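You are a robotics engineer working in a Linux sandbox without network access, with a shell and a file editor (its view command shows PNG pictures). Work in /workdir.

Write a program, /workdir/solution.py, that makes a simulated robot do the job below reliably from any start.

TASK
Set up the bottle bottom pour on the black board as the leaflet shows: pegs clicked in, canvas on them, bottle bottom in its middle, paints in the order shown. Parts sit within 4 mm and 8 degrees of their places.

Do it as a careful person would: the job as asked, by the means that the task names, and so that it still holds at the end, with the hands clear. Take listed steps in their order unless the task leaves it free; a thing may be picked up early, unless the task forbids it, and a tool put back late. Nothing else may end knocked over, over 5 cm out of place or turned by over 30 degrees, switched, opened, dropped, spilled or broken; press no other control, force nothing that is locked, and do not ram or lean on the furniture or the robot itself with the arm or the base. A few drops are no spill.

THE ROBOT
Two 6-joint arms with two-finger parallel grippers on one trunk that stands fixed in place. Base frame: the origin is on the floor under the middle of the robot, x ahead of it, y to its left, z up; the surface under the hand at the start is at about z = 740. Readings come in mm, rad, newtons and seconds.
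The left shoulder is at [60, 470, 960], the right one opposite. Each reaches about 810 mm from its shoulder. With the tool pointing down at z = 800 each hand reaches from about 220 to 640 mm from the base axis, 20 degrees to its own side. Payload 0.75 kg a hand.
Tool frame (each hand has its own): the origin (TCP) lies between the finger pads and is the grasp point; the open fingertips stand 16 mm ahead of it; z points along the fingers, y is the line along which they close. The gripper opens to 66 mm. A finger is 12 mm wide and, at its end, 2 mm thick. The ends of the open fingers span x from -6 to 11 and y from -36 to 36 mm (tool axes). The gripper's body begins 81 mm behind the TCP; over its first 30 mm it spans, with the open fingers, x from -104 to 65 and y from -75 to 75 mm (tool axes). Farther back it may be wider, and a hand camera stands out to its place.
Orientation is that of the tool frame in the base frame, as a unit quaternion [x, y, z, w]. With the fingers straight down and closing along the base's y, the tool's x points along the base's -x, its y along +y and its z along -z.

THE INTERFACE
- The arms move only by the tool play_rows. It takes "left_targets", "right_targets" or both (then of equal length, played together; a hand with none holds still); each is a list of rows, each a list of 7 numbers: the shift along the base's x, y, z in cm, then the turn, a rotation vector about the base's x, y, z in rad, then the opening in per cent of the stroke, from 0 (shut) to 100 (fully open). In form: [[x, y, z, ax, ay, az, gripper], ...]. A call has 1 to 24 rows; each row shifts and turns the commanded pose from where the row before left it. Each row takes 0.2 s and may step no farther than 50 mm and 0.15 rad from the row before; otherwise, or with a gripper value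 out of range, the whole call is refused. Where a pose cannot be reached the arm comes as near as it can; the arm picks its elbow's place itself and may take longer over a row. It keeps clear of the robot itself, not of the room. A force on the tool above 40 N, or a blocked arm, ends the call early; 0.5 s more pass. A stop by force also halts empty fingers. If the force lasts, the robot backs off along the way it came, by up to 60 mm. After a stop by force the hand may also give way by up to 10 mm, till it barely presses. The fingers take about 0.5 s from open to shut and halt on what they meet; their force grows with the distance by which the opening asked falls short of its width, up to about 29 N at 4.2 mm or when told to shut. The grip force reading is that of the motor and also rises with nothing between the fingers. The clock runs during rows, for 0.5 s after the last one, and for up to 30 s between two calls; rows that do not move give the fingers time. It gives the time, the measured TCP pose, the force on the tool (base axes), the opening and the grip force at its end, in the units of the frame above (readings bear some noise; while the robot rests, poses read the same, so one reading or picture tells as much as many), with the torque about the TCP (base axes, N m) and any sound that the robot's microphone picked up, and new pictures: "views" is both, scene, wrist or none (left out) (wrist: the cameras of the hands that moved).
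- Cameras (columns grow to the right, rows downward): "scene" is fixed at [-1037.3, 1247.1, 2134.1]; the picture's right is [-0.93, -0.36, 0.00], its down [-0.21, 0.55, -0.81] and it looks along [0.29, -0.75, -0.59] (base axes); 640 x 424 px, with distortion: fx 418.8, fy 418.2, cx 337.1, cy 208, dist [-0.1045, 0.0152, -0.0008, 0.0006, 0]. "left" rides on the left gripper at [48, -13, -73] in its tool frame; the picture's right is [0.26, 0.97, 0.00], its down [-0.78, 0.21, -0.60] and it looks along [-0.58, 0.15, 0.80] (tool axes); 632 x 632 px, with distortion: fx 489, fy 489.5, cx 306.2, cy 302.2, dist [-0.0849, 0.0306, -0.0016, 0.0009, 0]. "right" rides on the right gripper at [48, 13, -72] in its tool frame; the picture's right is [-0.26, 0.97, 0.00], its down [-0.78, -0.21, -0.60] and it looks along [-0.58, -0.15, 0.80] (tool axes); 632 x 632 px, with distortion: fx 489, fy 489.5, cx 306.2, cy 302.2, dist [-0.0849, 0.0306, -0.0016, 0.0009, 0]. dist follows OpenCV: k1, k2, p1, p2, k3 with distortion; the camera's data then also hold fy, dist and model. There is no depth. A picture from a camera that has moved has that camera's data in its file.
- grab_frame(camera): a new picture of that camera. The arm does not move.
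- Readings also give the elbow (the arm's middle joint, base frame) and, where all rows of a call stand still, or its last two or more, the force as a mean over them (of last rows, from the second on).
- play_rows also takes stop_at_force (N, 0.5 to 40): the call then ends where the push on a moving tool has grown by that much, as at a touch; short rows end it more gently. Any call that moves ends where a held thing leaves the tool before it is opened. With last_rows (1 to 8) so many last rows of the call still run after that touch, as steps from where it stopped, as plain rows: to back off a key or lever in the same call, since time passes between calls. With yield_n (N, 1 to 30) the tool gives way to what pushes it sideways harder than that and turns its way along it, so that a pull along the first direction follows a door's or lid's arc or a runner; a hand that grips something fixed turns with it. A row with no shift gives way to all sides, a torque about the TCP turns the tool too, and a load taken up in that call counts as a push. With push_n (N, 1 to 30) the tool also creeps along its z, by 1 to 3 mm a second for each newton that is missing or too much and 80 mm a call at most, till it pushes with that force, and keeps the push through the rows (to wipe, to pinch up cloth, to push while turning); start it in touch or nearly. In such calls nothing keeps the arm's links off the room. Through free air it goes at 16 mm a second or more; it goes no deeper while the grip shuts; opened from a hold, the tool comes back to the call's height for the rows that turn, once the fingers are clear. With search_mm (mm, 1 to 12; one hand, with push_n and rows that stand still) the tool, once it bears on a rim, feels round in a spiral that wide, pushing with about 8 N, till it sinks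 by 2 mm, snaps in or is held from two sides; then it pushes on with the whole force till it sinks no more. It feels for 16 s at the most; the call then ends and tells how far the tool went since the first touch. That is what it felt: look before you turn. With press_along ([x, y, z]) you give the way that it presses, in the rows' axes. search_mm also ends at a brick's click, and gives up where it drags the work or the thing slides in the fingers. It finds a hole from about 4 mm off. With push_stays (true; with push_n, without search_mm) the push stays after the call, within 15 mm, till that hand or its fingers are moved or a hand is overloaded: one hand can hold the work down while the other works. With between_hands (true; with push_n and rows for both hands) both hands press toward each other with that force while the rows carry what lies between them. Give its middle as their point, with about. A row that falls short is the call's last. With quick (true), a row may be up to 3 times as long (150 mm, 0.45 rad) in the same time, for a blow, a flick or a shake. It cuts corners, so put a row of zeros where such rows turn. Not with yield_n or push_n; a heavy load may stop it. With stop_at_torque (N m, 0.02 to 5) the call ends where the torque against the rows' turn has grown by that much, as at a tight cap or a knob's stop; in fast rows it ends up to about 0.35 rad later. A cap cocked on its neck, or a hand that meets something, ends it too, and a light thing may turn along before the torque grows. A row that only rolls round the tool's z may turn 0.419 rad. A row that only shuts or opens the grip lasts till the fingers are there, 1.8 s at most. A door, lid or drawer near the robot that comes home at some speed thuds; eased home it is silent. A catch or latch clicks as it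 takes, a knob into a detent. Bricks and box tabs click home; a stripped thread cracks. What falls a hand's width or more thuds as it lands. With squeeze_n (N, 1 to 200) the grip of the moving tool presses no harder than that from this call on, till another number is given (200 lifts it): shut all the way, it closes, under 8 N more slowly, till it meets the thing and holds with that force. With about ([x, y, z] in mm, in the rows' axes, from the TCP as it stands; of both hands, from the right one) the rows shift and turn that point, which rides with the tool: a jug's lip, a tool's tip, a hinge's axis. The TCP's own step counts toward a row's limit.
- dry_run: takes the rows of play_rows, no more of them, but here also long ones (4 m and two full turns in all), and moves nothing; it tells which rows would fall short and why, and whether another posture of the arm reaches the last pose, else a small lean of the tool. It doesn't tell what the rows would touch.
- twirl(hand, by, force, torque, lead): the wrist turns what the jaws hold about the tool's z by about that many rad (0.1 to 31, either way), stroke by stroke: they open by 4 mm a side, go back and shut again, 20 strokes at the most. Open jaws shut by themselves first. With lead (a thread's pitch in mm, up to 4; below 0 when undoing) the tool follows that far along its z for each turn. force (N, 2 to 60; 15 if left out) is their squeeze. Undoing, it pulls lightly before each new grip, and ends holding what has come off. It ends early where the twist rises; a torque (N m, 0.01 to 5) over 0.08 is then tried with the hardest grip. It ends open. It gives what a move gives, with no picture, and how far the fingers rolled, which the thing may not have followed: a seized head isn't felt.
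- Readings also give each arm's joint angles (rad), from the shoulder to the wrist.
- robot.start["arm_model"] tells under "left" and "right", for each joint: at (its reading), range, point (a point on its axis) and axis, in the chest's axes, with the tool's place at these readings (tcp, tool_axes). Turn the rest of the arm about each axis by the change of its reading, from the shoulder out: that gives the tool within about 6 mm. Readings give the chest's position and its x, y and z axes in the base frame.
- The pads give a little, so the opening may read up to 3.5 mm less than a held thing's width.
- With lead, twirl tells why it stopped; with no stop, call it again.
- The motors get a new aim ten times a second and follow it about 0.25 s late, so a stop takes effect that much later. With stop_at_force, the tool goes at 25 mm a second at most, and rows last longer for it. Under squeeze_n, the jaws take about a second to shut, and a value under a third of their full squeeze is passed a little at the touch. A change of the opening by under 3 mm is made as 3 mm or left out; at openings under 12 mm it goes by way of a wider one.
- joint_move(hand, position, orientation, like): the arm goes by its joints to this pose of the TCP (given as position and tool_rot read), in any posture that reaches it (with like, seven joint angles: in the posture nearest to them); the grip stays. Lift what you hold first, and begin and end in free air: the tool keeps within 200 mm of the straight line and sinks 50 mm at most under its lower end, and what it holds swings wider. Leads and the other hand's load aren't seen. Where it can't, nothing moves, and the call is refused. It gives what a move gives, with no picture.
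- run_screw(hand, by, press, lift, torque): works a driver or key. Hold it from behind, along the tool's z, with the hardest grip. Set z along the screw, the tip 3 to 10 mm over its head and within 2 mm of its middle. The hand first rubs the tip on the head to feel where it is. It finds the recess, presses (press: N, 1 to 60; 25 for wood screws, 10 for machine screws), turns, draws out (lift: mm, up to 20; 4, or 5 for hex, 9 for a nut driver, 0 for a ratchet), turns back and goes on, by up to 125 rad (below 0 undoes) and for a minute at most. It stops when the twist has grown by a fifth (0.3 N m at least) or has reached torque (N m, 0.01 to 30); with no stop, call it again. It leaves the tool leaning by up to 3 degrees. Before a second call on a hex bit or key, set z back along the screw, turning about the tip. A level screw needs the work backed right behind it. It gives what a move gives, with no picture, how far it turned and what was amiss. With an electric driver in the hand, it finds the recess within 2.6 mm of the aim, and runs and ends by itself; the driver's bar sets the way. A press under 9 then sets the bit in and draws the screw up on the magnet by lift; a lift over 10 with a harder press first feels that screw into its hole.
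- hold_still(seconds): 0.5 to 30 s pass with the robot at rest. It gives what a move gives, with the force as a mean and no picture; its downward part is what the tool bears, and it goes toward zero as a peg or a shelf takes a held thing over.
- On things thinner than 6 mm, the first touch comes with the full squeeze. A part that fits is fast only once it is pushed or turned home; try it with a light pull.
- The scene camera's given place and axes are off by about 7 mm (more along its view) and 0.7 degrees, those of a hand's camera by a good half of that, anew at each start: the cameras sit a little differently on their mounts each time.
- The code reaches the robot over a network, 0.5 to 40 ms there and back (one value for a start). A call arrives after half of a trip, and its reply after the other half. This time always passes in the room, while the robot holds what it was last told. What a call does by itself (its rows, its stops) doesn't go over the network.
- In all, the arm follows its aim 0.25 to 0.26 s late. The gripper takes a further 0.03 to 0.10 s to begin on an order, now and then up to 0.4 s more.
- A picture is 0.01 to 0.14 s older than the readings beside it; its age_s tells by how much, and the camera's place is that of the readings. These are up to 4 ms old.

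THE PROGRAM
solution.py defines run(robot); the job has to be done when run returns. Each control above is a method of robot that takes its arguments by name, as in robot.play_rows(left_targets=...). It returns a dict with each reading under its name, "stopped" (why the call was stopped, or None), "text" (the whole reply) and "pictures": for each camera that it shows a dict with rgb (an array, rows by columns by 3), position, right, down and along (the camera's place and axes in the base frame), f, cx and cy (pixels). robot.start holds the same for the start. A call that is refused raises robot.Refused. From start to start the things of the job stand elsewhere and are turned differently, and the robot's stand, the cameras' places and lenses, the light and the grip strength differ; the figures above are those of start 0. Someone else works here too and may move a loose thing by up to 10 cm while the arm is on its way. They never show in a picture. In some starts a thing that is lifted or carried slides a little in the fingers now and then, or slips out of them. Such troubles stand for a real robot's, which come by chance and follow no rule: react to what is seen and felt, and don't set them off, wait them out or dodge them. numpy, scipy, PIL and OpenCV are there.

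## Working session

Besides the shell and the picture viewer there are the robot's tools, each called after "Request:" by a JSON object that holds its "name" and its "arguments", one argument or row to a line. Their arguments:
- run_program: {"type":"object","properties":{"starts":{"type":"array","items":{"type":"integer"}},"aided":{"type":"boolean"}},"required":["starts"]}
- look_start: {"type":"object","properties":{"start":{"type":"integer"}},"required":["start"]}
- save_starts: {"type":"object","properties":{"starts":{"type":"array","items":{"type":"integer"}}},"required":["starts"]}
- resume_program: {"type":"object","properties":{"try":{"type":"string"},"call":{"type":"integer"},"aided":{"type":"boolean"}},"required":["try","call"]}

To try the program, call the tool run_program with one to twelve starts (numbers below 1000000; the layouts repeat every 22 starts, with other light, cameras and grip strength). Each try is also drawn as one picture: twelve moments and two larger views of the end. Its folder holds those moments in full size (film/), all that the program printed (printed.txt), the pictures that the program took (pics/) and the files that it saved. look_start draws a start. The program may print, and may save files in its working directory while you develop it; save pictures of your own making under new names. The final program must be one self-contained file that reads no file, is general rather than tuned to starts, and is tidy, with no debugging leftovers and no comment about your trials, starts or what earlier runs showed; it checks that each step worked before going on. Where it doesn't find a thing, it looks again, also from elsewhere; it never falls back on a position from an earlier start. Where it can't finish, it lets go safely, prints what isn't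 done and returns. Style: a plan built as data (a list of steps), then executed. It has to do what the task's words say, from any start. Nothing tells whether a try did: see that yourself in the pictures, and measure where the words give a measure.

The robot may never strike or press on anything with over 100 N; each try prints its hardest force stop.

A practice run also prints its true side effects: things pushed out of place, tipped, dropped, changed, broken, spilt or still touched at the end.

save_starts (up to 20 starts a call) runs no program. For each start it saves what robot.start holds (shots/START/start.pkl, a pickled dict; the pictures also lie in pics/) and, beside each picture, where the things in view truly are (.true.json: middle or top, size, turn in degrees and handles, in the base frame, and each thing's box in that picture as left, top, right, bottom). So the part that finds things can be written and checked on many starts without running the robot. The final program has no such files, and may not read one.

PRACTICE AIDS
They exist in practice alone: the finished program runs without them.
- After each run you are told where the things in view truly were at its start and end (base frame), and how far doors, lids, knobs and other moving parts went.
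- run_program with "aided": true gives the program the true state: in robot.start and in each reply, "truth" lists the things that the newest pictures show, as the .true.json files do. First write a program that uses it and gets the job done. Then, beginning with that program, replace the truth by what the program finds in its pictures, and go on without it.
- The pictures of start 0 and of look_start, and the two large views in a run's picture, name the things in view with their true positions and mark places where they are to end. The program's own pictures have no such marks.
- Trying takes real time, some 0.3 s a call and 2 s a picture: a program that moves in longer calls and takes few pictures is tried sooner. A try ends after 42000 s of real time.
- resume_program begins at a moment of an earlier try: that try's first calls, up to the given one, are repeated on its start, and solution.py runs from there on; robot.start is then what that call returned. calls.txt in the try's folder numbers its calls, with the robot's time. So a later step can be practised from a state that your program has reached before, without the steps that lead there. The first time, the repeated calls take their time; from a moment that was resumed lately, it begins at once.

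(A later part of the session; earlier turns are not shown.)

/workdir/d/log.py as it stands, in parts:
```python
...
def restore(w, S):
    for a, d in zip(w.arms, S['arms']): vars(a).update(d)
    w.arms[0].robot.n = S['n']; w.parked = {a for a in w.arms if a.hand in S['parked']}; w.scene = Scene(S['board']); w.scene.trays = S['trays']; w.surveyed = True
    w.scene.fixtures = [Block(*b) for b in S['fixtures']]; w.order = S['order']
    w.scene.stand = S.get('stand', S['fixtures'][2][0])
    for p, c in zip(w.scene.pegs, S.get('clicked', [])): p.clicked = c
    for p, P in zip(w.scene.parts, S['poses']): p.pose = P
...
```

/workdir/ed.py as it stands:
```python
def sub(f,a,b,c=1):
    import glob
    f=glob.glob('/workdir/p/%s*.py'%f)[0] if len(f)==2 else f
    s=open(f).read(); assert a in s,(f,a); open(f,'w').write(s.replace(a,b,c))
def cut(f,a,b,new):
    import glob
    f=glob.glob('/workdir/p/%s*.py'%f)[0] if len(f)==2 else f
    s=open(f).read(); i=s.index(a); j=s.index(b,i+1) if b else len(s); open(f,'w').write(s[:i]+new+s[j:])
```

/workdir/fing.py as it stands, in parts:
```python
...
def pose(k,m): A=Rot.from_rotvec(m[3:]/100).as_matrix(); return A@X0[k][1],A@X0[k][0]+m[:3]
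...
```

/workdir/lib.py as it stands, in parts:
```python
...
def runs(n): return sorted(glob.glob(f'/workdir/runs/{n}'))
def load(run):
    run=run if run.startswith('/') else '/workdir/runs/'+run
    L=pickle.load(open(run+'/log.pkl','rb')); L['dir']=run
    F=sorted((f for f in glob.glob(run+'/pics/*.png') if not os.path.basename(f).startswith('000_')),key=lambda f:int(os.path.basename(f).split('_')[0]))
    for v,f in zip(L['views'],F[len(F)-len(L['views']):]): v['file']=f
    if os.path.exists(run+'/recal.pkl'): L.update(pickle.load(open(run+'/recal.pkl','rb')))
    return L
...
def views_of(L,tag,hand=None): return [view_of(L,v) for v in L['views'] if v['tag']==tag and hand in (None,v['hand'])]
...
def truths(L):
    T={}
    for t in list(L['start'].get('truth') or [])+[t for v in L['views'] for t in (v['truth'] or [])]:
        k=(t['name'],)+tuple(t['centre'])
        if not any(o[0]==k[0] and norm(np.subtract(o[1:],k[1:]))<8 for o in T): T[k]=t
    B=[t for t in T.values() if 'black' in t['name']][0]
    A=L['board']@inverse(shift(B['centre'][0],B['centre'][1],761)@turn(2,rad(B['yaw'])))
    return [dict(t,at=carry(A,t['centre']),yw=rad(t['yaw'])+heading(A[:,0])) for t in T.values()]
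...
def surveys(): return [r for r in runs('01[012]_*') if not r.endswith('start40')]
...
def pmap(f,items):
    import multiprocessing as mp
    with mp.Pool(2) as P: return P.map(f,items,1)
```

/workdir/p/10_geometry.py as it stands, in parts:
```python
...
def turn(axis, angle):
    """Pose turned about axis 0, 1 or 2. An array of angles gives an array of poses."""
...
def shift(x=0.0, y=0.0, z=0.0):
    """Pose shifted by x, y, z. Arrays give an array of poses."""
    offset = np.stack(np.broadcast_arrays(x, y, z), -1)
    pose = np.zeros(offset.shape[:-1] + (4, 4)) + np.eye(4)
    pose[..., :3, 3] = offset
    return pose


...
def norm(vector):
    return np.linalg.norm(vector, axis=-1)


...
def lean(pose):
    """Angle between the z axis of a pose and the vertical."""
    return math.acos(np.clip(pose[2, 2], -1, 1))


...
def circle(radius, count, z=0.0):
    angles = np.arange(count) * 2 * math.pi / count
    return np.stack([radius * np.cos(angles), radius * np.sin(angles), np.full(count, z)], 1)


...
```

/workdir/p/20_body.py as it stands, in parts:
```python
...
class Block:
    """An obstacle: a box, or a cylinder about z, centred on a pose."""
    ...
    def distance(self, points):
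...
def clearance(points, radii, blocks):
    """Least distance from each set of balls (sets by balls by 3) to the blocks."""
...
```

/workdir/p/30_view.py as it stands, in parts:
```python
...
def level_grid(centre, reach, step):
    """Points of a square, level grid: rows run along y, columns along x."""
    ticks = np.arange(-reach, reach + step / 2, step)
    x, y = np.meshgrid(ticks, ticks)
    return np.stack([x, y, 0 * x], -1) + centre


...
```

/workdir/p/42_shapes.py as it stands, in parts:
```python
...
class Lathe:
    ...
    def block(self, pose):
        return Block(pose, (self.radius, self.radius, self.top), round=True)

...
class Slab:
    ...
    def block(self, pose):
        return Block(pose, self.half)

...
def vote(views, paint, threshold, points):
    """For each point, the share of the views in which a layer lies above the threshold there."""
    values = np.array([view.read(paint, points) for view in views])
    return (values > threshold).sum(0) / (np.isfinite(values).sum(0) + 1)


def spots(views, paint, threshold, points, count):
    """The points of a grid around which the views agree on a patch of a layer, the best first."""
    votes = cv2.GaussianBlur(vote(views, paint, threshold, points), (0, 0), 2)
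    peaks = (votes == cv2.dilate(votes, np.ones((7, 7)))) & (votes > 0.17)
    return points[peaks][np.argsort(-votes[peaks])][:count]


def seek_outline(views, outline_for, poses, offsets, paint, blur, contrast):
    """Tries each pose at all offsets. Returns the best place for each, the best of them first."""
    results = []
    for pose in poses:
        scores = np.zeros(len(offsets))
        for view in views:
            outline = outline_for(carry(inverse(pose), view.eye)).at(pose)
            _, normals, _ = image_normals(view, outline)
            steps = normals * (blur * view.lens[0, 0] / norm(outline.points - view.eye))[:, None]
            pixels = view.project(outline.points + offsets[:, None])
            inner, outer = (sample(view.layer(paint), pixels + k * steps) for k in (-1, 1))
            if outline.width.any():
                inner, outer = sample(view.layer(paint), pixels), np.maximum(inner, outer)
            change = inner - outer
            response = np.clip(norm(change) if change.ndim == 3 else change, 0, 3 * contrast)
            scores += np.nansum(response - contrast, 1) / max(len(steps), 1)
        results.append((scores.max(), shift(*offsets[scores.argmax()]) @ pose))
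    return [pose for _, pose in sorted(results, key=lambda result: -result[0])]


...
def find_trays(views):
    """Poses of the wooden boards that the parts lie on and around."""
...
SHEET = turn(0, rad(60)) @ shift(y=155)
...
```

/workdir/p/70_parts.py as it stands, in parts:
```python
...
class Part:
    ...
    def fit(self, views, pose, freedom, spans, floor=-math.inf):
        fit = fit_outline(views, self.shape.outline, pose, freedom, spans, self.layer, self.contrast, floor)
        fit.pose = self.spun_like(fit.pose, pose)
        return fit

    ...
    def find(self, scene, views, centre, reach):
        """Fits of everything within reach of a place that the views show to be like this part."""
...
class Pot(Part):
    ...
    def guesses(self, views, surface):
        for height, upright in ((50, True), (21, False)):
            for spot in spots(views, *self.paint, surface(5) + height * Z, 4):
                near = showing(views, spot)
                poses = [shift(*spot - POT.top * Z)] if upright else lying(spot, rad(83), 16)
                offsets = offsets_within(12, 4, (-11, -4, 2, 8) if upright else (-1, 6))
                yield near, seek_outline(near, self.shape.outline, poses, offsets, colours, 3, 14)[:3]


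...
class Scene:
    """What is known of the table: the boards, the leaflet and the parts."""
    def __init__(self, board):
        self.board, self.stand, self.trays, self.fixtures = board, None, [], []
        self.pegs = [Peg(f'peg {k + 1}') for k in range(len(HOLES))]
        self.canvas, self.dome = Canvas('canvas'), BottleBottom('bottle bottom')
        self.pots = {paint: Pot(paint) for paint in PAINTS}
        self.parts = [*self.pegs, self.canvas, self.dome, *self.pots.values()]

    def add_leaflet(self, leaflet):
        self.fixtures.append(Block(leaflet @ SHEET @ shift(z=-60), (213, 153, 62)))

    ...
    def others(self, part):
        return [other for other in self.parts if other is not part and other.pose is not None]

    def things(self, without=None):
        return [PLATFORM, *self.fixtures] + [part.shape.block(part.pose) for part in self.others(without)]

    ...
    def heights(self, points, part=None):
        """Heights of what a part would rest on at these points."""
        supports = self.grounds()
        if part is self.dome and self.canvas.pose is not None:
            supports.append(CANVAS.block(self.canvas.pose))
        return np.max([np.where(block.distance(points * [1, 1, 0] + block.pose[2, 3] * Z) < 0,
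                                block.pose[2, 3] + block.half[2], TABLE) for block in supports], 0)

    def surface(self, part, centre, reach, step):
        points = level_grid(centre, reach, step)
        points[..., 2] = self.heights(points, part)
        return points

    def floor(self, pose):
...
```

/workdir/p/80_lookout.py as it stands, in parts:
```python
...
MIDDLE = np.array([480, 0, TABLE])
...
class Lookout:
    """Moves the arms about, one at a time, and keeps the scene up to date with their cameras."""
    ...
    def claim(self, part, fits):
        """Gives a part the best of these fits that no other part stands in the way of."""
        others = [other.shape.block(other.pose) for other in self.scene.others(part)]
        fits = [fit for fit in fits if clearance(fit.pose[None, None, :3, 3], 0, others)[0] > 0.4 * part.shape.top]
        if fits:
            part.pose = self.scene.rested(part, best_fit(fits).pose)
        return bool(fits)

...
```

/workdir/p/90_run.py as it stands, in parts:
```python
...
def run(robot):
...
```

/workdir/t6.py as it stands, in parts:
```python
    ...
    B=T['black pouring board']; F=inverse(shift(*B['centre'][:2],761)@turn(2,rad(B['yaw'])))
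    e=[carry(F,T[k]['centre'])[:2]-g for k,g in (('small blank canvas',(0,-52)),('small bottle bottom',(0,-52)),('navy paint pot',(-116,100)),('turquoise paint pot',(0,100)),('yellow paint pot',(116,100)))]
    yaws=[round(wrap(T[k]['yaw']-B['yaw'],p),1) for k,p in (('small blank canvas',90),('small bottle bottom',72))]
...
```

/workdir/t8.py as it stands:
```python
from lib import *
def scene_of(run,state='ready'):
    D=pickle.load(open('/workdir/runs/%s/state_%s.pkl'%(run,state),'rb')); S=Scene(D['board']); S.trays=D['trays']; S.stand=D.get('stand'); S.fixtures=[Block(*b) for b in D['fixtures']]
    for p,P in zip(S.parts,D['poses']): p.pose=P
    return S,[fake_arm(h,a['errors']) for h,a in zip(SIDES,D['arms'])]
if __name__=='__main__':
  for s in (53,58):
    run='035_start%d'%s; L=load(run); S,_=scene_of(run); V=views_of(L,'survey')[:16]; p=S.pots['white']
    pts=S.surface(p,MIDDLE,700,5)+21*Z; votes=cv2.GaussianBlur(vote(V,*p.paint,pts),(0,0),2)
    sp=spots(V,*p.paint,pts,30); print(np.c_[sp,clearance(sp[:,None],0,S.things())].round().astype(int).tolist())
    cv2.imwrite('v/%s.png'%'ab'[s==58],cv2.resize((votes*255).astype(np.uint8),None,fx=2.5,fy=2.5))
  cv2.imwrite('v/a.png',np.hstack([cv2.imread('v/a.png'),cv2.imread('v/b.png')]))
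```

View /workdir/v/a.png

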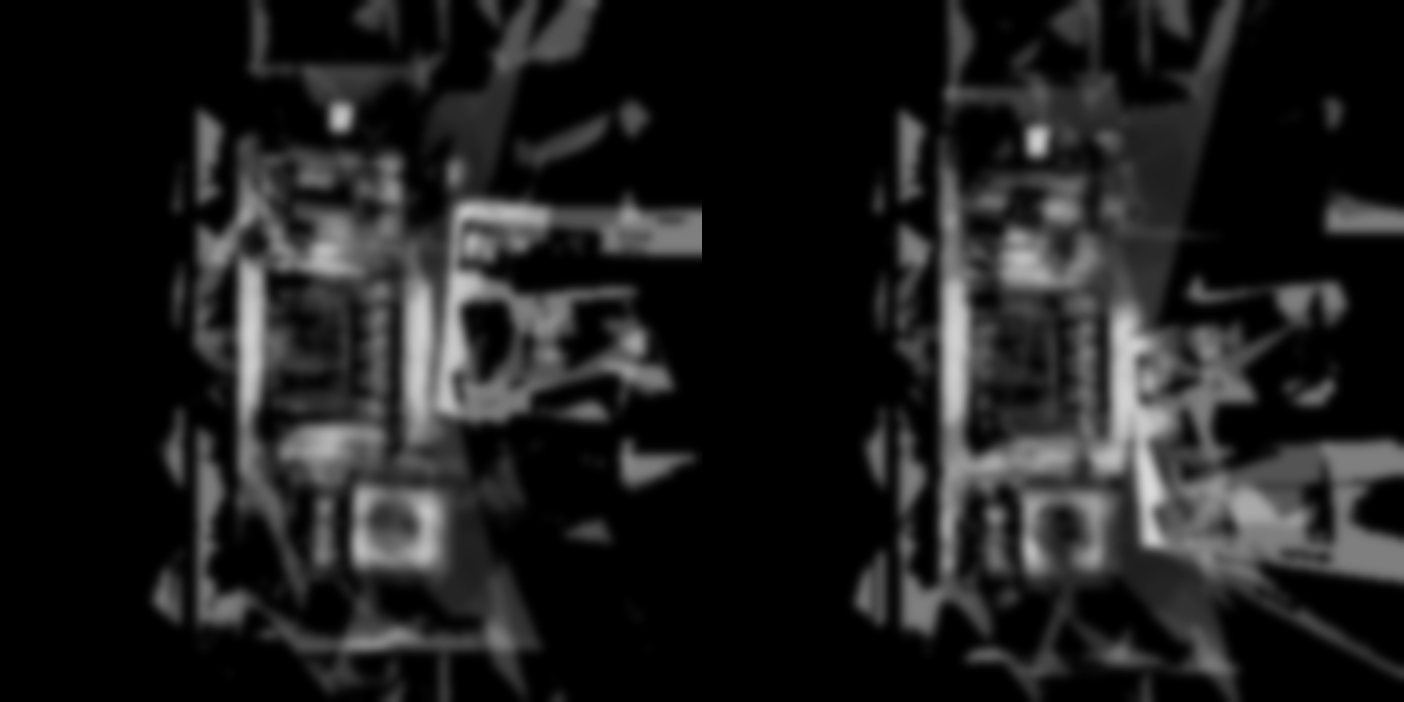

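```bash
cd /workdir && python - <<'E'
from ed import *
cut('42','def spots(','def seek_outline','''def spots(views, paint, threshold, points, count, span=0):
    """The points of a grid around which the views agree on a patch of a layer, the best first.

    With a span, in steps of the grid, patches that end within it all round come before stripes.
    """
    votes = cv2.GaussianBlur(vote(views, paint, threshold, points), (0, 0), 2)
    if span:
        steps = circle(span, 16)[:8, :2].round().astype(int)
        votes -= 0.4 * np.max([np.roll(votes, step, (0, 1)) + np.roll(votes, -step, (0, 1))
                               for step in steps], 0)
    peaks = (votes == cv2.dilate(votes, np.ones((7, 7)))) & (votes > (0.1 if span else 0.17))
    return points[peaks][np.argsort(-votes[peaks])][:count]


''')
sub('70','surface(5) + height * Z, 4):','surface(5) + height * Z, 6, span=9):')
sub('70','''        self.board, self.stand, self.trays, self.fixtures = board, None, [], []''','''        self.board, self.leaflet, self.stand, self.trays, self.fixtures = board, None, None, [], []''')
sub('70','''        self.fixtures.append(Block(leaflet @ SHEET @ shift(z=-60), (213, 153, 62)))''','''        self.leaflet = Block(leaflet @ SHEET @ shift(z=-60), (213, 153, 62))
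        self.fixtures.append(self.leaflet)''')
sub('70','''    def surface(self, part, centre, reach, step):
        points = level_grid(centre, reach, step)
        points[..., 2] = self.heights(points, part)
        return points
''','''    def vacant(self, part, points):
        """Whether the middle of a part could be at these points, for all the other things."""
        blocks = [self.leaflet] + [other.shape.block(other.pose) for other in self.others(part)]
        return np.min([block.distance(points) for block in blocks], 0) > 0.4 * part.shape.top

    def surface(self, part, centre, reach, step):
        """A grid on the ground where a part may lie; NaN where the room is taken."""
        points = level_grid(centre, reach, step)
        points[..., 2] = self.heights(points, part)
        if part is not self.canvas:
            points[~self.vacant(part, points + min(part.shape.radius, part.shape.top) * Z)] = np.nan
        return points
''')
sub('80','''        others = [other.shape.block(other.pose) for other in self.scene.others(part)]
        fits = [fit for fit in fits if clearance(fit.pose[None, None, :3, 3], 0, others)[0] > 0.4 * part.shape.top]
''','''        fits = [fit for fit in fits if self.scene.vacant(part, fit.pose[:3, 3])]
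''')
sub('42','''    return points[peaks][np.argsort(-votes[peaks])][:count]''','''    peaks &= np.isfinite(points[..., 0])
    return points[peaks][np.argsort(-votes[peaks])][:count]''')
sub('/workdir/d/log.py',"w.order = S['order']","w.order = S['order']; w.scene.leaflet = w.scene.fixtures[0]")
sub('/workdir/t8.py',"for b in D['fixtures']]","for b in D['fixtures']]; S.leaflet=S.fixtures[0]")
E
cat > t1.py <<'E'
from lib import *
names={'peg':'red peg','canvas':'small blank canvas','bottle':'small bottle bottom'}
def one(run):
    L=load(run); V=views_of(L,'survey')[:16]
    n=max(k for k,v in enumerate(L['views']) if v['tag']=='survey'); L2=dict(L,views=L['views'][:n+1]); T=truths(L2)
    w=Lookout.__new__(Lookout); S=w.scene=Scene(L['board']); t0=time.time(); S.trays=find_trays(V); o=run[-2:]+' trays %d'%len(S.trays)
    t=[t for t in T if 'leaflet' in t['name']][0]; S.add_leaflet(shift(*t['at'][:2],740)@turn(2,t['yw'])@shift(0,-97,0))
    for p in S.parts:
        F=p.find(S,V,MIDDLE,700); n=names.get(p.name.split()[0],p.name+' pot')
        ghosts=[f.score for f in F if S.vacant(p,f.pose[:3,3]) and min(norm(t['at']-f.pose[:3,3]) for t in T if t['name']==n)>20]
        if ghosts: o+=' | %s ghost %.2f'%(p.name,max(ghosts))
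        if not w.claim(p,F): o+=' | %s NONE'%p.name; continue
        f=min(F,key=lambda f:norm(f.pose[:2,3]-p.pose[:2,3])); t=min((t for t in T if t['name']==n),key=lambda t:norm(t['at']-p.pose[:3,3])); e=p.pose[:3,3]-t['at']; dt=np.degrees(lean(p.pose))-t['tilt']
        if norm(e[:2])>6 or abs(e[2])>2 or abs(dt)>7 or f.share<p.least_share+0.1 or ghosts: o+=' | %s %s dt %.0f share %.2f'%(p.name,e.round(1),dt,f.share)
    return o+' %.0fs'%(time.time()-t0)
R=sum([runs(a) for a in sys.argv[1:]],[]) or [r for r in surveys() if not r.endswith('33')]+runs('015_*')+runs('032_*')+runs('035_*')
for o in pmap(one,R): print(o)
E
nproc; timeout 570 python t1.py 2>&1 | cut -c1-220
```

```text
2
t0 trays 2 19s
23 trays 2 | peg 1 [7.6 0.4 0.6] dt -1 share 0.91 | peg 2 [6.1 0.4 1. ] dt -2 share 0.87 | peg 4 [6.1 1.1 0.6] dt -1 share 0.67 19s
24 trays 2 20s
25 trays 2 16s
26 trays 2 19s
27 trays 2 18s
28 trays 2 19s
29 trays 2 | peg 1 ghost 0.41 | peg 1 [ 1.2  0.5 -0.2] dt 1 share 0.98 | peg 2 ghost 0.41 | peg 2 [ 0.9  0.5 -0.3] dt 1 share 0.97 | peg 3 ghost 0.41 | peg 3 [ 1.1  0.7 -0.4] dt -1 share 0.95 | peg 4 ghost 0.41 | peg 4 [
30 trays 2 18s
31 trays 2 17s
32 trays 2 18s
34 trays 2 | peg 4 [ 3.5 -2.5  3. ] dt 62 share 0.66 18s
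35 trays 2 | peg 2 ghost 0.41 | peg 2 [2.7 0.5 0.8] dt -3 share 0.86 | peg 3 ghost 0.41 | peg 3 [ 2.1  0.4 -0.1] dt 2 share 0.89 | peg 4 ghost 0.41 | peg 4 [ 2.2 -0.4  0.2] dt -2 share 0.65 21s
36 trays 2 20s
37 trays 2 20s
38 trays 2 20s
39 trays 2 | peg 1 ghost 0.74 | peg 1 [ 0.1 -1.2  0.6] dt -1 share 0.99 | peg 2 ghost 0.74 | peg 2 [-0.6  0.4  1. ] dt -0 share 0.96 | peg 3 ghost 0.74 | peg 3 [1.2 0.  0.9] dt 0 share 0.94 | peg 4 ghost 0.74 | peg 4 [0.
41 trays 2 23s
42 trays 2 | canvas ghost 0.56 | canvas [ 1.7  0.  -0.3] dt 0 share 0.94 | yellow paint [ 3.1 -0.4  2.2] dt 0 share 0.92 23s
43 trays 2 20s
t0 trays 2 19s
t2 trays 2 21s
45 trays 2 | peg 4 [ 3.9 -9.1  1.3] dt -8 share 0.60 21s
46 trays 2 20s
47 trays 2 19s
48 trays 2 | peg 4 [11.2  3.7 -0.2] dt -1 share 0.63 | turquoise paint NONE 21s
49 trays 3 22s
50 trays 2 21s
51 trays 2 | canvas ghost 0.56 | canvas [ 2.2 -0.5  0.4] dt 0 share 0.95 20s
52 trays 2 23s
53 trays 2 18s
54 trays 2 | peg 4 [1.9 9.7 1.7] dt -12 share 0.62 19s
55 trays 2 16s
56 trays 2 16s
57 trays 2 | turquoise paint [ 2.9 -0.7 -3.2] dt 1 share 0.84 22s
58 trays 2 17s
59 trays 2 21s
60 trays 2 21s
```

```bash
cd /workdir && ls && cat build.sh && wc -l p/*.py d/*.py
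```

```text
__pycache__
bfit.py
build.sh
cal.py
cal2.py
calchk.py
calx.py
calx2.py
chk.py
d
dev.py
ed.py
fing.py
fing2.py
lib.py
mont.py
old
p
p_bak1
pics
recal.py
res.sh
runs
shots
show.py
solution.py
start0
t1.py
t2.py
t3.py
t4.py
t5.py
t6.py
t7.py
t8.py
t9.py
tab.py
tab2.py
tc.py
v
world.py
#!/bin/bash
# build.sh [dev files...]: solution.py = p/*.py + dev files
cd /workdir; cat p/*.py > solution.py; for f in "$@"; do cat d/$f.py >> solution.py; done; python -m py_compile solution.py && wc -l solution.py
   129 p/10_geometry.py
   103 p/20_body.py
   235 p/30_view.py
    51 p/40_board.py
   263 p/42_shapes.py
   277 p/50_arm.py
    57 p/60_calibrate.py
   418 p/70_parts.py
   175 p/80_lookout.py
   335 p/85_worker.py
    40 p/90_run.py
    22 d/bigcal.py
     8 d/body.py
     8 d/e1.py
    15 d/e2.py
    30 d/full.py
    48 d/log.py
     7 d/setup.py
    37 d/survey.py
    44 d/trace.py
  2302 total
```

```bash
cd /workdir && cat p/10_geometry.py p/20_body.py p/30_view.py p/40_board.py
```

```text
"""Sets up the bottle bottom pour: pegs, canvas, bottle bottom and paints on the black board.

The arms first calibrate themselves on the markings of the board. Every part is then found by
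fitting its outline to pictures of the hand cameras, brought to its place and looked at again.
Lengths are in mm, angles in rad; a pose is a 4 x 4 matrix in the calibrated base frame.
"""
import contextlib
import copy
import itertools
import math
from dataclasses import dataclass, field

import cv2
import numpy as np
from scipy.optimize import least_squares
from scipy.spatial import ConvexHull
from scipy.spatial.transform import Rotation


class Trouble(Exception):
    """Something did not go as planned; the step looks again and has another go."""


class Stuck(Trouble):
    """A part cannot be seen or got at, as things lie."""


# ------------------------------------------------------------------------------ geometry

X, Y, Z = np.eye(3)
rad = np.radians


def turn(axis, angle):
    """Pose turned about axis 0, 1 or 2. An array of angles gives an array of poses."""
    angle = np.asarray(angle, float)
    i, j = (axis + 1) % 3, (axis + 2) % 3
    pose = np.zeros(angle.shape + (4, 4))
    pose[..., axis, axis] = pose[..., 3, 3] = 1
    pose[..., i, i] = pose[..., j, j] = np.cos(angle)
    pose[..., j, i] = np.sin(angle)
    pose[..., i, j] = -np.sin(angle)
    return pose


def shift(x=0.0, y=0.0, z=0.0):
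    """Pose shifted by x, y, z. Arrays give an array of poses."""
    offset = np.stack(np.broadcast_arrays(x, y, z), -1)
    pose = np.zeros(offset.shape[:-1] + (4, 4)) + np.eye(4)
    pose[..., :3, 3] = offset
    return pose


def make_pose(rotation, position):
    pose = shift(*position)
    pose[:3, :3] = rotation
    return pose


def twist(vector):
    """Pose from a shift and a rotation vector."""
    return make_pose(Rotation.from_rotvec(vector[3:]).as_matrix(), vector[:3])


def difference(a, b):
    """Shift and rotation vector, in base axes, that take pose b to pose a."""
    rotation = Rotation.from_matrix(a[:3, :3] @ b[:3, :3].T)
    return np.r_[a[:3, 3] - b[:3, 3], rotation.as_rotvec()]


def displaced(pose, step):
    """The pose shifted and turned about its own origin, in base axes."""
    return make_pose(twist(step)[:3, :3] @ pose[:3, :3], pose[:3, 3] + step[:3])


def inverse(pose):
    return np.linalg.inv(pose)


def carry(pose, points):
    """Points given in the frame of a pose (or of many poses), in the frame outside it."""
    return np.asarray(points, float) @ np.swapaxes(pose[..., :3, :3], -1, -2) + (
        pose[..., None, :3, 3] if pose.ndim > 2 else pose[:3, 3])


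def norm(vector):
    return np.linalg.norm(vector, axis=-1)


def unit(vector):
    return vector / np.maximum(norm(vector), 1e-9)[..., None]


def wrap(angle, period=2 * math.pi):
    return (angle + period / 2) % period - period / 2


def heading(vector):
    return math.atan2(vector[1], vector[0])


def lean(pose):
    """Angle between the z axis of a pose and the vertical."""
    return math.acos(np.clip(pose[2, 2], -1, 1))


def on_level(pose, z):
    """The pose, set upright at a height."""
    return shift(*pose[:2, 3], z) @ turn(2, heading(pose[:, 0]))


def grid(*axes):
    """All combinations of the values on the axes, as one flat array per axis."""
    return [axis.ravel() for axis in np.meshgrid(*axes, indexing='ij')]


def circle(radius, count, z=0.0):
    angles = np.arange(count) * 2 * math.pi / count
    return np.stack([radius * np.cos(angles), radius * np.sin(angles), np.full(count, z)], 1)


DOWNWARD = turn(1, math.pi)


def pointing(azimuth, tilt, roll=0.0):
    """Orientation with z down, tilted toward an azimuth and then rolled about z."""
    return turn(2, azimuth) @ turn(1, -np.asarray(tilt)) @ DOWNWARD @ turn(2, roll)


# ------------------------------------------------------------------------------ the robot's body

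SHOULDERS = {'left': (60, 470, 960), 'right': (60, -470, 960)}
SIDES = {'left': 1, 'right': -1}
JOINT_SLOTS = [0, 1, 3, 4, 5, 6]
JOINT_SIGNS = {'left': np.array([-1, 1, 1, -1, 1, -1]), 'right': np.ones(6)}
JOINT_RANGES = np.array([[-3.054, -1.815, 0.035, -3.054, -1.832, -3.054],
                         [3.054, 1.221, 3.106, 3.054, 2.199, 3.054]])
JOINT_AXES = [2, 1, 1, 2, 1, 2]
ELBOW_OFFSET, LINK, HAND = 60.0, 300.0, 199.7
STROKE = 66.0
FINGERTIP = 16.0


def joint_frames(q):
    """Frames of the six joints and of the tool, seen from the shoulder."""
    links = [shift(), shift(ELBOW_OFFSET, 0, LINK), shift(z=LINK), shift(), shift(), shift(z=HAND)]
    frames, pose = [], np.eye(4)
    for j, (axis, link) in enumerate(zip(JOINT_AXES, links)):
        pose = pose @ turn(axis, q[..., j])
        frames.append(pose)
        pose = pose @ link
    return frames + [pose]


def jacobian(q):
    """How the tool shifts and turns with each joint."""
    *frames, tool = joint_frames(q)
    axes = np.stack([frame[..., :3, axis] for frame, axis in zip(frames, JOINT_AXES)], -2)
    levers = np.stack([(tool - frame)[..., :3, 3] for frame in frames], -2)
    return np.swapaxes(np.concatenate([np.cross(axes, levers), axes], -1), -1, -2)


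def joint_angles(tool, bend):
    """Angles for tool poses seen from the shoulder, with the wrist bent to side +1 or -1."""
    wrist = tool[..., :3, 3] - HAND * tool[..., :3, 2]
    upper, kink = math.hypot(ELBOW_OFFSET, LINK), math.atan2(ELBOW_OFFSET, LINK)
    cosine = (norm(wrist) ** 2 - upper ** 2 - LINK ** 2) / (2 * upper * LINK)
    elbow = np.arccos(np.where(abs(cosine) < 1, cosine, np.nan))
    waist = np.arctan2(wrist[..., 1], wrist[..., 0])
    shoulder = (np.arctan2(norm(wrist[..., :2]), wrist[..., 2]) - kink
                - np.arctan2(LINK * np.sin(elbow), upper + LINK * np.cos(elbow)))
    m = np.swapaxes(turn(2, waist) @ turn(1, shoulder + elbow + kink), -1, -2) @ tool
    return np.stack([waist, shoulder, elbow + kink,
                     np.arctan2(bend * m[..., 1, 2], bend * m[..., 0, 2]),
                     bend * np.arccos(np.clip(m[..., 2, 2], -1, 1)),
                     np.arctan2(bend * m[..., 2, 1], -bend * m[..., 2, 0])], -1)


# Sections of a finger: z, least and greatest x, and y of its two faces beyond half the gap.
FINGER = np.array([[16, -2, 8, 0, 2.5], [8, -5, 10, 0.7, 6], [0, -7.5, 11.5, 1.5, 9],
                   [-10, -11, 13.5, 2.5, 13.5], [-20, -14.5, 15.5, 3, 17.5],
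                   [-30, -18, 17.5, 4, 22], [-40, -21, 20, 5, 26], [-54, -25, 25, 5, 32],
                   [-70, -22, 22, 4, 33]])
# The rest of the hand as balls: x, y, z and radius.
PALM = np.array([(x, y, -91, 16) for x in (-9, 9) for y in range(-63, 64, 18)]
                + [(x, y, z, 12) for x, z in ((-94, -106), (-72, -132), (-68, -112), (-88, -122))
                   for y in (-14, 14)]
                + [(55, y, -82, 13) for y in (-13, 13)]
                + [(34, 0, -92, 14), (-45, 0, -125, 22), (0, 0, -125, 38), (0, 0, -160, 48),
                   (0, 0, -200, 42)], float)


def finger_corners(gap, side):
    return np.array([(x, side * (gap / 2 + y), z) for z, x0, x1, y0, y1 in FINGER
                     for x in (x0, (x0 + x1) / 2, x1) for y in (y0, y1)])


def hand_balls(gap):
    """The hand at a finger gap as balls; far from the tips they are given a little extra room."""
    corners = np.vstack([finger_corners(gap, 1), finger_corners(gap, -1)])
    return np.vstack([np.c_[corners, np.clip((8 - corners[:, 2]) / 20, 0, 3)], PALM])


@dataclass
class Block:
    """An obstacle: a box, or a cylinder about z, centred on a pose."""
    pose: np.ndarray
    half: tuple
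    round: bool = False

    def distance(self, points):
        local = abs((points - self.pose[:3, 3]) @ self.pose[:3, :3])
        if self.round:
            outside = [np.hypot(local[..., 0], local[..., 1]) - self.half[0]]
        else:
            outside = [local[..., 0] - self.half[0], local[..., 1] - self.half[1]]
        outside = np.array(outside + [local[..., 2] - self.half[2]])
        return np.sqrt((np.maximum(outside, 0) ** 2).sum(0)) + np.minimum(outside.max(0), 0)


def clearance(points, radii, blocks):
    """Least distance from each set of balls (sets by balls by 3) to the blocks."""
    least = np.full(len(points), 200.0)
    middles = points.mean(1)
    spreads = (norm(points - middles[:, None]) + radii).max(1)
    for block in blocks:
        near = block.distance(middles) - spreads < least
        if near.any():
            least[near] = np.minimum(least[near], (block.distance(points[near]) - radii).min(1))
    return least


# ------------------------------------------------------------------------------ pictures

def nominal_mount(hand):
    """Pose of a hand's camera (x right, y down, z ahead) in the tool frame, as designed."""
    side = SIDES[hand]
    return (shift(48.2, -12.7 * side, -72) @ turn(2, rad(165.15) * side) @ turn(1, rad(36.64))
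            @ turn(2, rad(-90)))


def sample(image, pixels):
    """Values of a float image at pixel places; NaN outside of it."""
    flat = np.nan_to_num(pixels, nan=-9).reshape(-1, 2).astype(np.float32)
    padded = np.vstack([flat, np.zeros((-len(flat) % 1024 or 1024, 2), np.float32)])
    values = cv2.remap(image, padded.reshape(-1, 1024, 2), None, cv2.INTER_LINEAR,
                       borderMode=cv2.BORDER_CONSTANT, borderValue=(np.nan,) * 4)
    tail = image.shape[2:]
    return values.reshape(-1, *tail)[:len(flat)].reshape(pixels.shape[:-1] + tail)


class View:
    """A picture of a hand camera with the pose that it was taken from."""

    def __init__(self, picture, tool, mount, gap):
        self.rgb = np.asarray(picture['rgb'], np.uint8)
        self.lens = np.array([[picture['f'], 0, picture['cx']],
                              [0, picture.get('fy', picture['f']), picture['cy']], [0, 0, 1]])
        self.distortion = np.array(picture.get('dist', np.zeros(5)), float)
        self.tool, self.pose, self.gap = tool, tool @ mount, gap
        self.layers = {}
        hidden = np.zeros(self.rgb.shape[:2], np.uint8)
        for side in (1, -1):
            corners = self.project(carry(tool, finger_corners(gap, side)[:48]), clip=False)
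            cv2.fillConvexPoly(hidden, cv2.convexHull(corners.round().astype(np.int32)), 1)
        self.fingers = cv2.dilate(hidden, np.ones((7, 7), np.uint8)) > 0

    @property
    def eye(self):
        return self.pose[:3, 3]

    def from_tool(self):
        """The same view, placed in the tool's frame."""
        view = copy.copy(self)
        view.tool, view.pose = np.eye(4), inverse(self.tool) @ self.pose
        return view

    def project(self, points, clip=True):
        """Pixel places of points; NaN for those far outside the field of view."""
        local = (np.asarray(points, float) - self.eye) @ self.pose[:3, :3]
        depth = np.maximum(local[..., 2], 1e-3)
        x, y = local[..., 0] / depth, local[..., 1] / depth
        k1, k2, p1, p2 = self.distortion[:4]
        square = np.minimum(x * x + y * y, 1.4)
        radial = 1 + k1 * square + k2 * square ** 2
        bent = np.stack([x * radial + 2 * p1 * x * y + p2 * (square + 2 * x * x),
                         y * radial + p1 * (square + 2 * y * y) + 2 * p2 * x * y], -1)
        pixels = bent * self.lens[[0, 1], [0, 1]] + self.lens[:2, 2]
        return np.where((square < 1.4)[..., None], pixels, np.nan) if clip else pixels

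    def rays(self, pixels):
        flat = np.asarray(pixels, float).reshape(-1, 1, 2)
        ideal = cv2.undistortPoints(flat, self.lens, self.distortion).reshape(-1, 2)
        return unit(np.c_[ideal, np.ones(len(ideal))]) @ self.pose[:3, :3].T

    def on_level(self, pixels, z):
        """Where the rays through pixels meet the level plane at height z."""
        rays = self.rays(pixels)
        return self.eye + rays * ((z - self.eye[2]) / np.minimum(rays[:, 2:], -1e-3))

    def layer(self, paint):
        """The float image paint(rgb), with NaN where the fingers hide the scene."""
        if paint not in self.layers:
            image = np.array(paint(self.rgb.astype(np.float32)), np.float32)
            image[self.fingers] = np.nan
            self.layers[paint] = image
        return self.layers[paint]

    def read(self, paint, points):
        return sample(self.layer(paint), self.project(points))


def paleness(rgb):
    return rgb.min(2)


def level_grid(centre, reach, step):
    """Points of a square, level grid: rows run along y, columns along x."""
    ticks = np.arange(-reach, reach + step / 2, step)
    x, y = np.meshgrid(ticks, ticks)
    return np.stack([x, y, 0 * x], -1) + centre


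# ------------------------------------------------------------------------------ fitting outlines

@dataclass
class Outline:
    """Points on the contours of a thing, in its frame, with the directions across them.

    A width above 0 marks a bright line of that width; 0 an edge with the thing on the inner side.
    """
    points: np.ndarray
    across: np.ndarray
    along: np.ndarray
    width: np.ndarray

    def __add__(self, other):
        return Outline(*(np.concatenate(pair) for pair in zip(vars(self).values(),
                                                              vars(other).values())))

    def __getitem__(self, index):
        return Outline(*(part[index] for part in vars(self).values()))

    def at(self, pose):
        rotation = pose[:3, :3].T
        return Outline(carry(pose, self.points), self.across @ rotation, self.along @ rotation,
                       self.width)


def ring(radius, count, z=0.0, width=0.0):
    outward = circle(1, count)
    return Outline(circle(radius, count, z), outward, np.cross(Z, outward), np.full(count, width))


def rectangle(half_x, half_y, count, width=0.0):
    spread = np.linspace(-0.93, 0.93, count)[:, None]
    sides = []
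    for outward, along, out, half in ((X, Y, half_x, half_y), (Y, X, half_y, half_x)):
        for sign in (1, -1):
            sides.append(Outline(sign * out * outward + spread * half * along,
                                 np.tile(sign * outward, (count, 1)), np.tile(along, (count, 1)),
                                 np.full(count, width)))
    return sum(sides[1:], sides[0])


def image_normals(view, outline):
    """Pixels of an outline, its outward normals in the picture, and pixels per mm across it."""
    pixels = view.project(outline.points)
    normals = unit(view.project(outline.points + 0.1 * outline.along) - pixels)[:, ::-1] * [1, -1]
    scale = ((view.project(outline.points + 0.1 * outline.across) - pixels) * normals).sum(1) * 10
    return pixels, normals * np.where(scale < 0, -1, 1)[:, None], abs(scale)


def snap(view, outline, paint, span, contrast):
    """Seeks each point of an outline across it, up to span mm away, in a layer of the view.

    Returns the indices of the points found, their pixels, the normals there, and how many of the
    points were in sight.
    """
    pixels, normals, scale = image_normals(view, outline)
    reach = np.clip(span * view.lens[0, 0] / norm(outline.points - view.eye), 2.0, 45.0)
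    flank = np.clip(np.nan_to_num(outline.width * scale) / 2 + 2, 2, 10)
    edge = outline.width == 0
    flank = np.round(np.where(edge, 1.5, flank) * 2).astype(int)
    half, pad = int(2 * reach.max()) + 3, flank.max()
    steps = np.arange(-half - pad, half + pad + 1) / 2
    profiles = sample(view.layer(paint), pixels[:, None] + steps[:, None] * normals[:, None])
    rows, columns = np.arange(len(pixels))[:, None], np.arange(pad, pad + 2 * half + 1)
    inner = profiles[rows, columns - flank[:, None]]
    outer = profiles[rows, columns + flank[:, None]]
    if profiles.ndim == 3:
        response = norm(inner - outer)
    else:
        response = np.where(edge[:, None], inner - outer,
                            profiles[rows, columns] - np.maximum(inner, outer))
    offsets = steps[columns]
    in_sight = np.isfinite(response[:, half])
    response = np.nan_to_num(response)
    weighted = response * np.clip(1 - 0.6 * (offsets / reach[:, None]) ** 2, 0, None)
    best = np.where(abs(offsets) <= reach[:, None], weighted, 0).argmax(1)
    peak = response[rows[:, 0], best]
    around = abs(np.arange(len(offsets)) - best[:, None]) <= flank[:, None] + 1
    weights = np.clip(response - peak[:, None] / 2, 0, None) * around
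    found = np.flatnonzero(in_sight & (peak > contrast))
    shifts = (weights[found] @ offsets) / weights[found].sum(1)
    return found, pixels[found] + shifts[:, None] * normals[found], normals[found], in_sight.sum()


@dataclass
class Fit:
    """The pose that fits best, and how many outline points in sight agree with it."""
    pose: np.ndarray
    hits: int
    in_sight: int
    points: np.ndarray
    spread: np.ndarray

    @property
    def share(self):
        return self.hits / max(self.in_sight, 1)

    @property
    def score(self):
        return self.hits / (self.in_sight + 15)


def fit_outline(views, outline_for, pose, freedom, spans, paint, contrast, floor=-math.inf):
    """Moves a pose until the outline lies on what the views show.

    outline_for(eye) gives the outline as seen from a place in the thing's frame. freedom holds
    how far the pose may be expected to shift and turn, in base axes. Nothing shows below floor.
    """
    start, freedom = pose, np.array(freedom, float)
    for span in spans:
        matches, in_sight = [], 0
        for view in views:
            outline = outline_for(carry(inverse(pose), view.eye))
            outline = outline[carry(pose, outline.points)[:, 2] > floor]
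            if not len(outline.points):
                continue
            found, pixels, normals, count = snap(view, outline.at(pose), paint, span, contrast)
            in_sight += count
            if len(found):
                matches.append((view, outline.points[found], pixels, normals))
        if not matches:
            return Fit(start, 0, in_sight, np.zeros((0, 3)), freedom)
        for _ in range(4):
            rows, misses, tolerances = [], [], []
            for view, points, pixels, normals in matches:
                points = carry(pose, points)
                here = view.project(points, clip=False)
                slope = np.stack([((view.project(points + 0.1 * axis, clip=False) - here)
                                   * normals).sum(1) * 10 for axis in np.eye(3)], 1)
                rows.append(np.c_[slope, np.cross(points - pose[:3, 3], slope)] * freedom)
                misses.append(((pixels - here) * normals).sum(1))
                tolerances.append(np.maximum(norm(slope) * span / 3, 0.6))
            rows, misses, tolerances = map(np.concatenate, (rows, misses, tolerances))
            weights = 1 / (tolerances ** 2 + misses ** 2)
            information = rows.T @ (rows * weights[:, None]) + np.eye(6)
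            pull = rows.T @ (weights * misses) - difference(pose, start) / np.maximum(freedom, 1e-6)
            pose = displaced(pose, np.linalg.solve(information, pull) * freedom)
    agree = abs(misses) < np.maximum(tolerances * 1.5, 1.2)
    points = np.concatenate([match[1] for match in matches])[agree]
    return Fit(pose, int(agree.sum()), int(in_sight), points,
               np.sqrt(np.diag(np.linalg.inv(information))) * freedom)


# ------------------------------------------------------------------------------ the black board

TABLE = 740.0
BOARD_TOP, BOARD_HALF = 761.0, 150.0
SQUARE_MIDDLE = np.array([0, -50.0, 0])
HOLES = [SQUARE_MIDDLE + (62 * u, 62 * v, 0) for v in (1, -1) for u in (1, -1)]
SOCKETS = [np.array([58.0 * k, 102, 0]) for k in range(-2, 3)]
MARKINGS = sum([ring(5.7, 12, width=1.5).at(shift(*hole)) for hole in HOLES]
               + [ring(21.1, 24, width=1.5).at(shift(*socket)) for socket in SOCKETS],
               rectangle(78.1, 78.1, 30, width=2.5).at(shift(*SQUARE_MIDDLE)))


def seek_markings(view, guess, yaws):
    """Coarse pose of the board: its white lines are matched in a top view of the picture."""
    step, reach, size = 2.0, 360, 200
    plan = view.read(paleness, level_grid([*guess[:2, 3], BOARD_TOP], reach, step))
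    known = np.isfinite(plan)
    lines = cv2.morphologyEx(np.where(known, plan, 255), cv2.MORPH_TOPHAT, np.ones((5, 5)))
    lines = np.clip(lines - 6, 0, 30) * cv2.erode(known.astype(np.uint8), np.ones((5, 5)))
    lines = cv2.GaussianBlur(lines, (0, 0), 1.2)
    lines -= cv2.GaussianBlur(lines, (0, 0), 5)
    best = (-math.inf,)
    for scale, yaw in itertools.product((0.93, 0.965, 1, 1.035, 1.07), yaws):
        stencil = np.zeros((size, size), np.float32)
        dots = np.round(carry(turn(2, yaw), MARKINGS.points) * scale / step + size / 2).astype(int)
        stencil[dots[:, 1], dots[:, 0]] = 1
        _, score, _, corner = cv2.minMaxLoc(cv2.matchTemplate(lines, stencil, cv2.TM_CCORR))
        best = max(best, (score, scale, yaw, corner))
    _, scale, yaw, corner = best
    seen = np.r_[guess[:2, 3] + (np.array(corner) + size / 2) * step - reach, BOARD_TOP]
    return shift(*(view.eye + (seen - view.eye) / scale)) @ turn(2, yaw)


def fit_markings(views, guess, freedom, spans, covers):
    """Fits the board's pose to those of its markings that no block of covers hides."""
    def uncovered(eye):
        shares = np.linspace(0.005, 0.95, 60)[:, None]
        rays = MARKINGS.points[:, None] * (1 - shares) + eye * shares
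        return MARKINGS[clearance(carry(guess, rays), 0, covers) > 2]

    return fit_outline(views, uncovered, guess, freedom, spans, paleness, 12)


def board_as_seen(view, guess, yaw_doubt):
    """The pose at which one view sees the board, free in all six ways, or None."""
    yaws = heading(guess[:, 0]) + np.arange(-yaw_doubt, yaw_doubt + 0.01, rad(2.5))
    fit = fit_markings([view], seek_markings(view, guess, yaws), [30] * 3 + [0.2] * 3,
                       (7, 5, 3, 1.5, 1.5), [])
    return fit if fit.hits > 110 and fit.share > 0.7 else None
```

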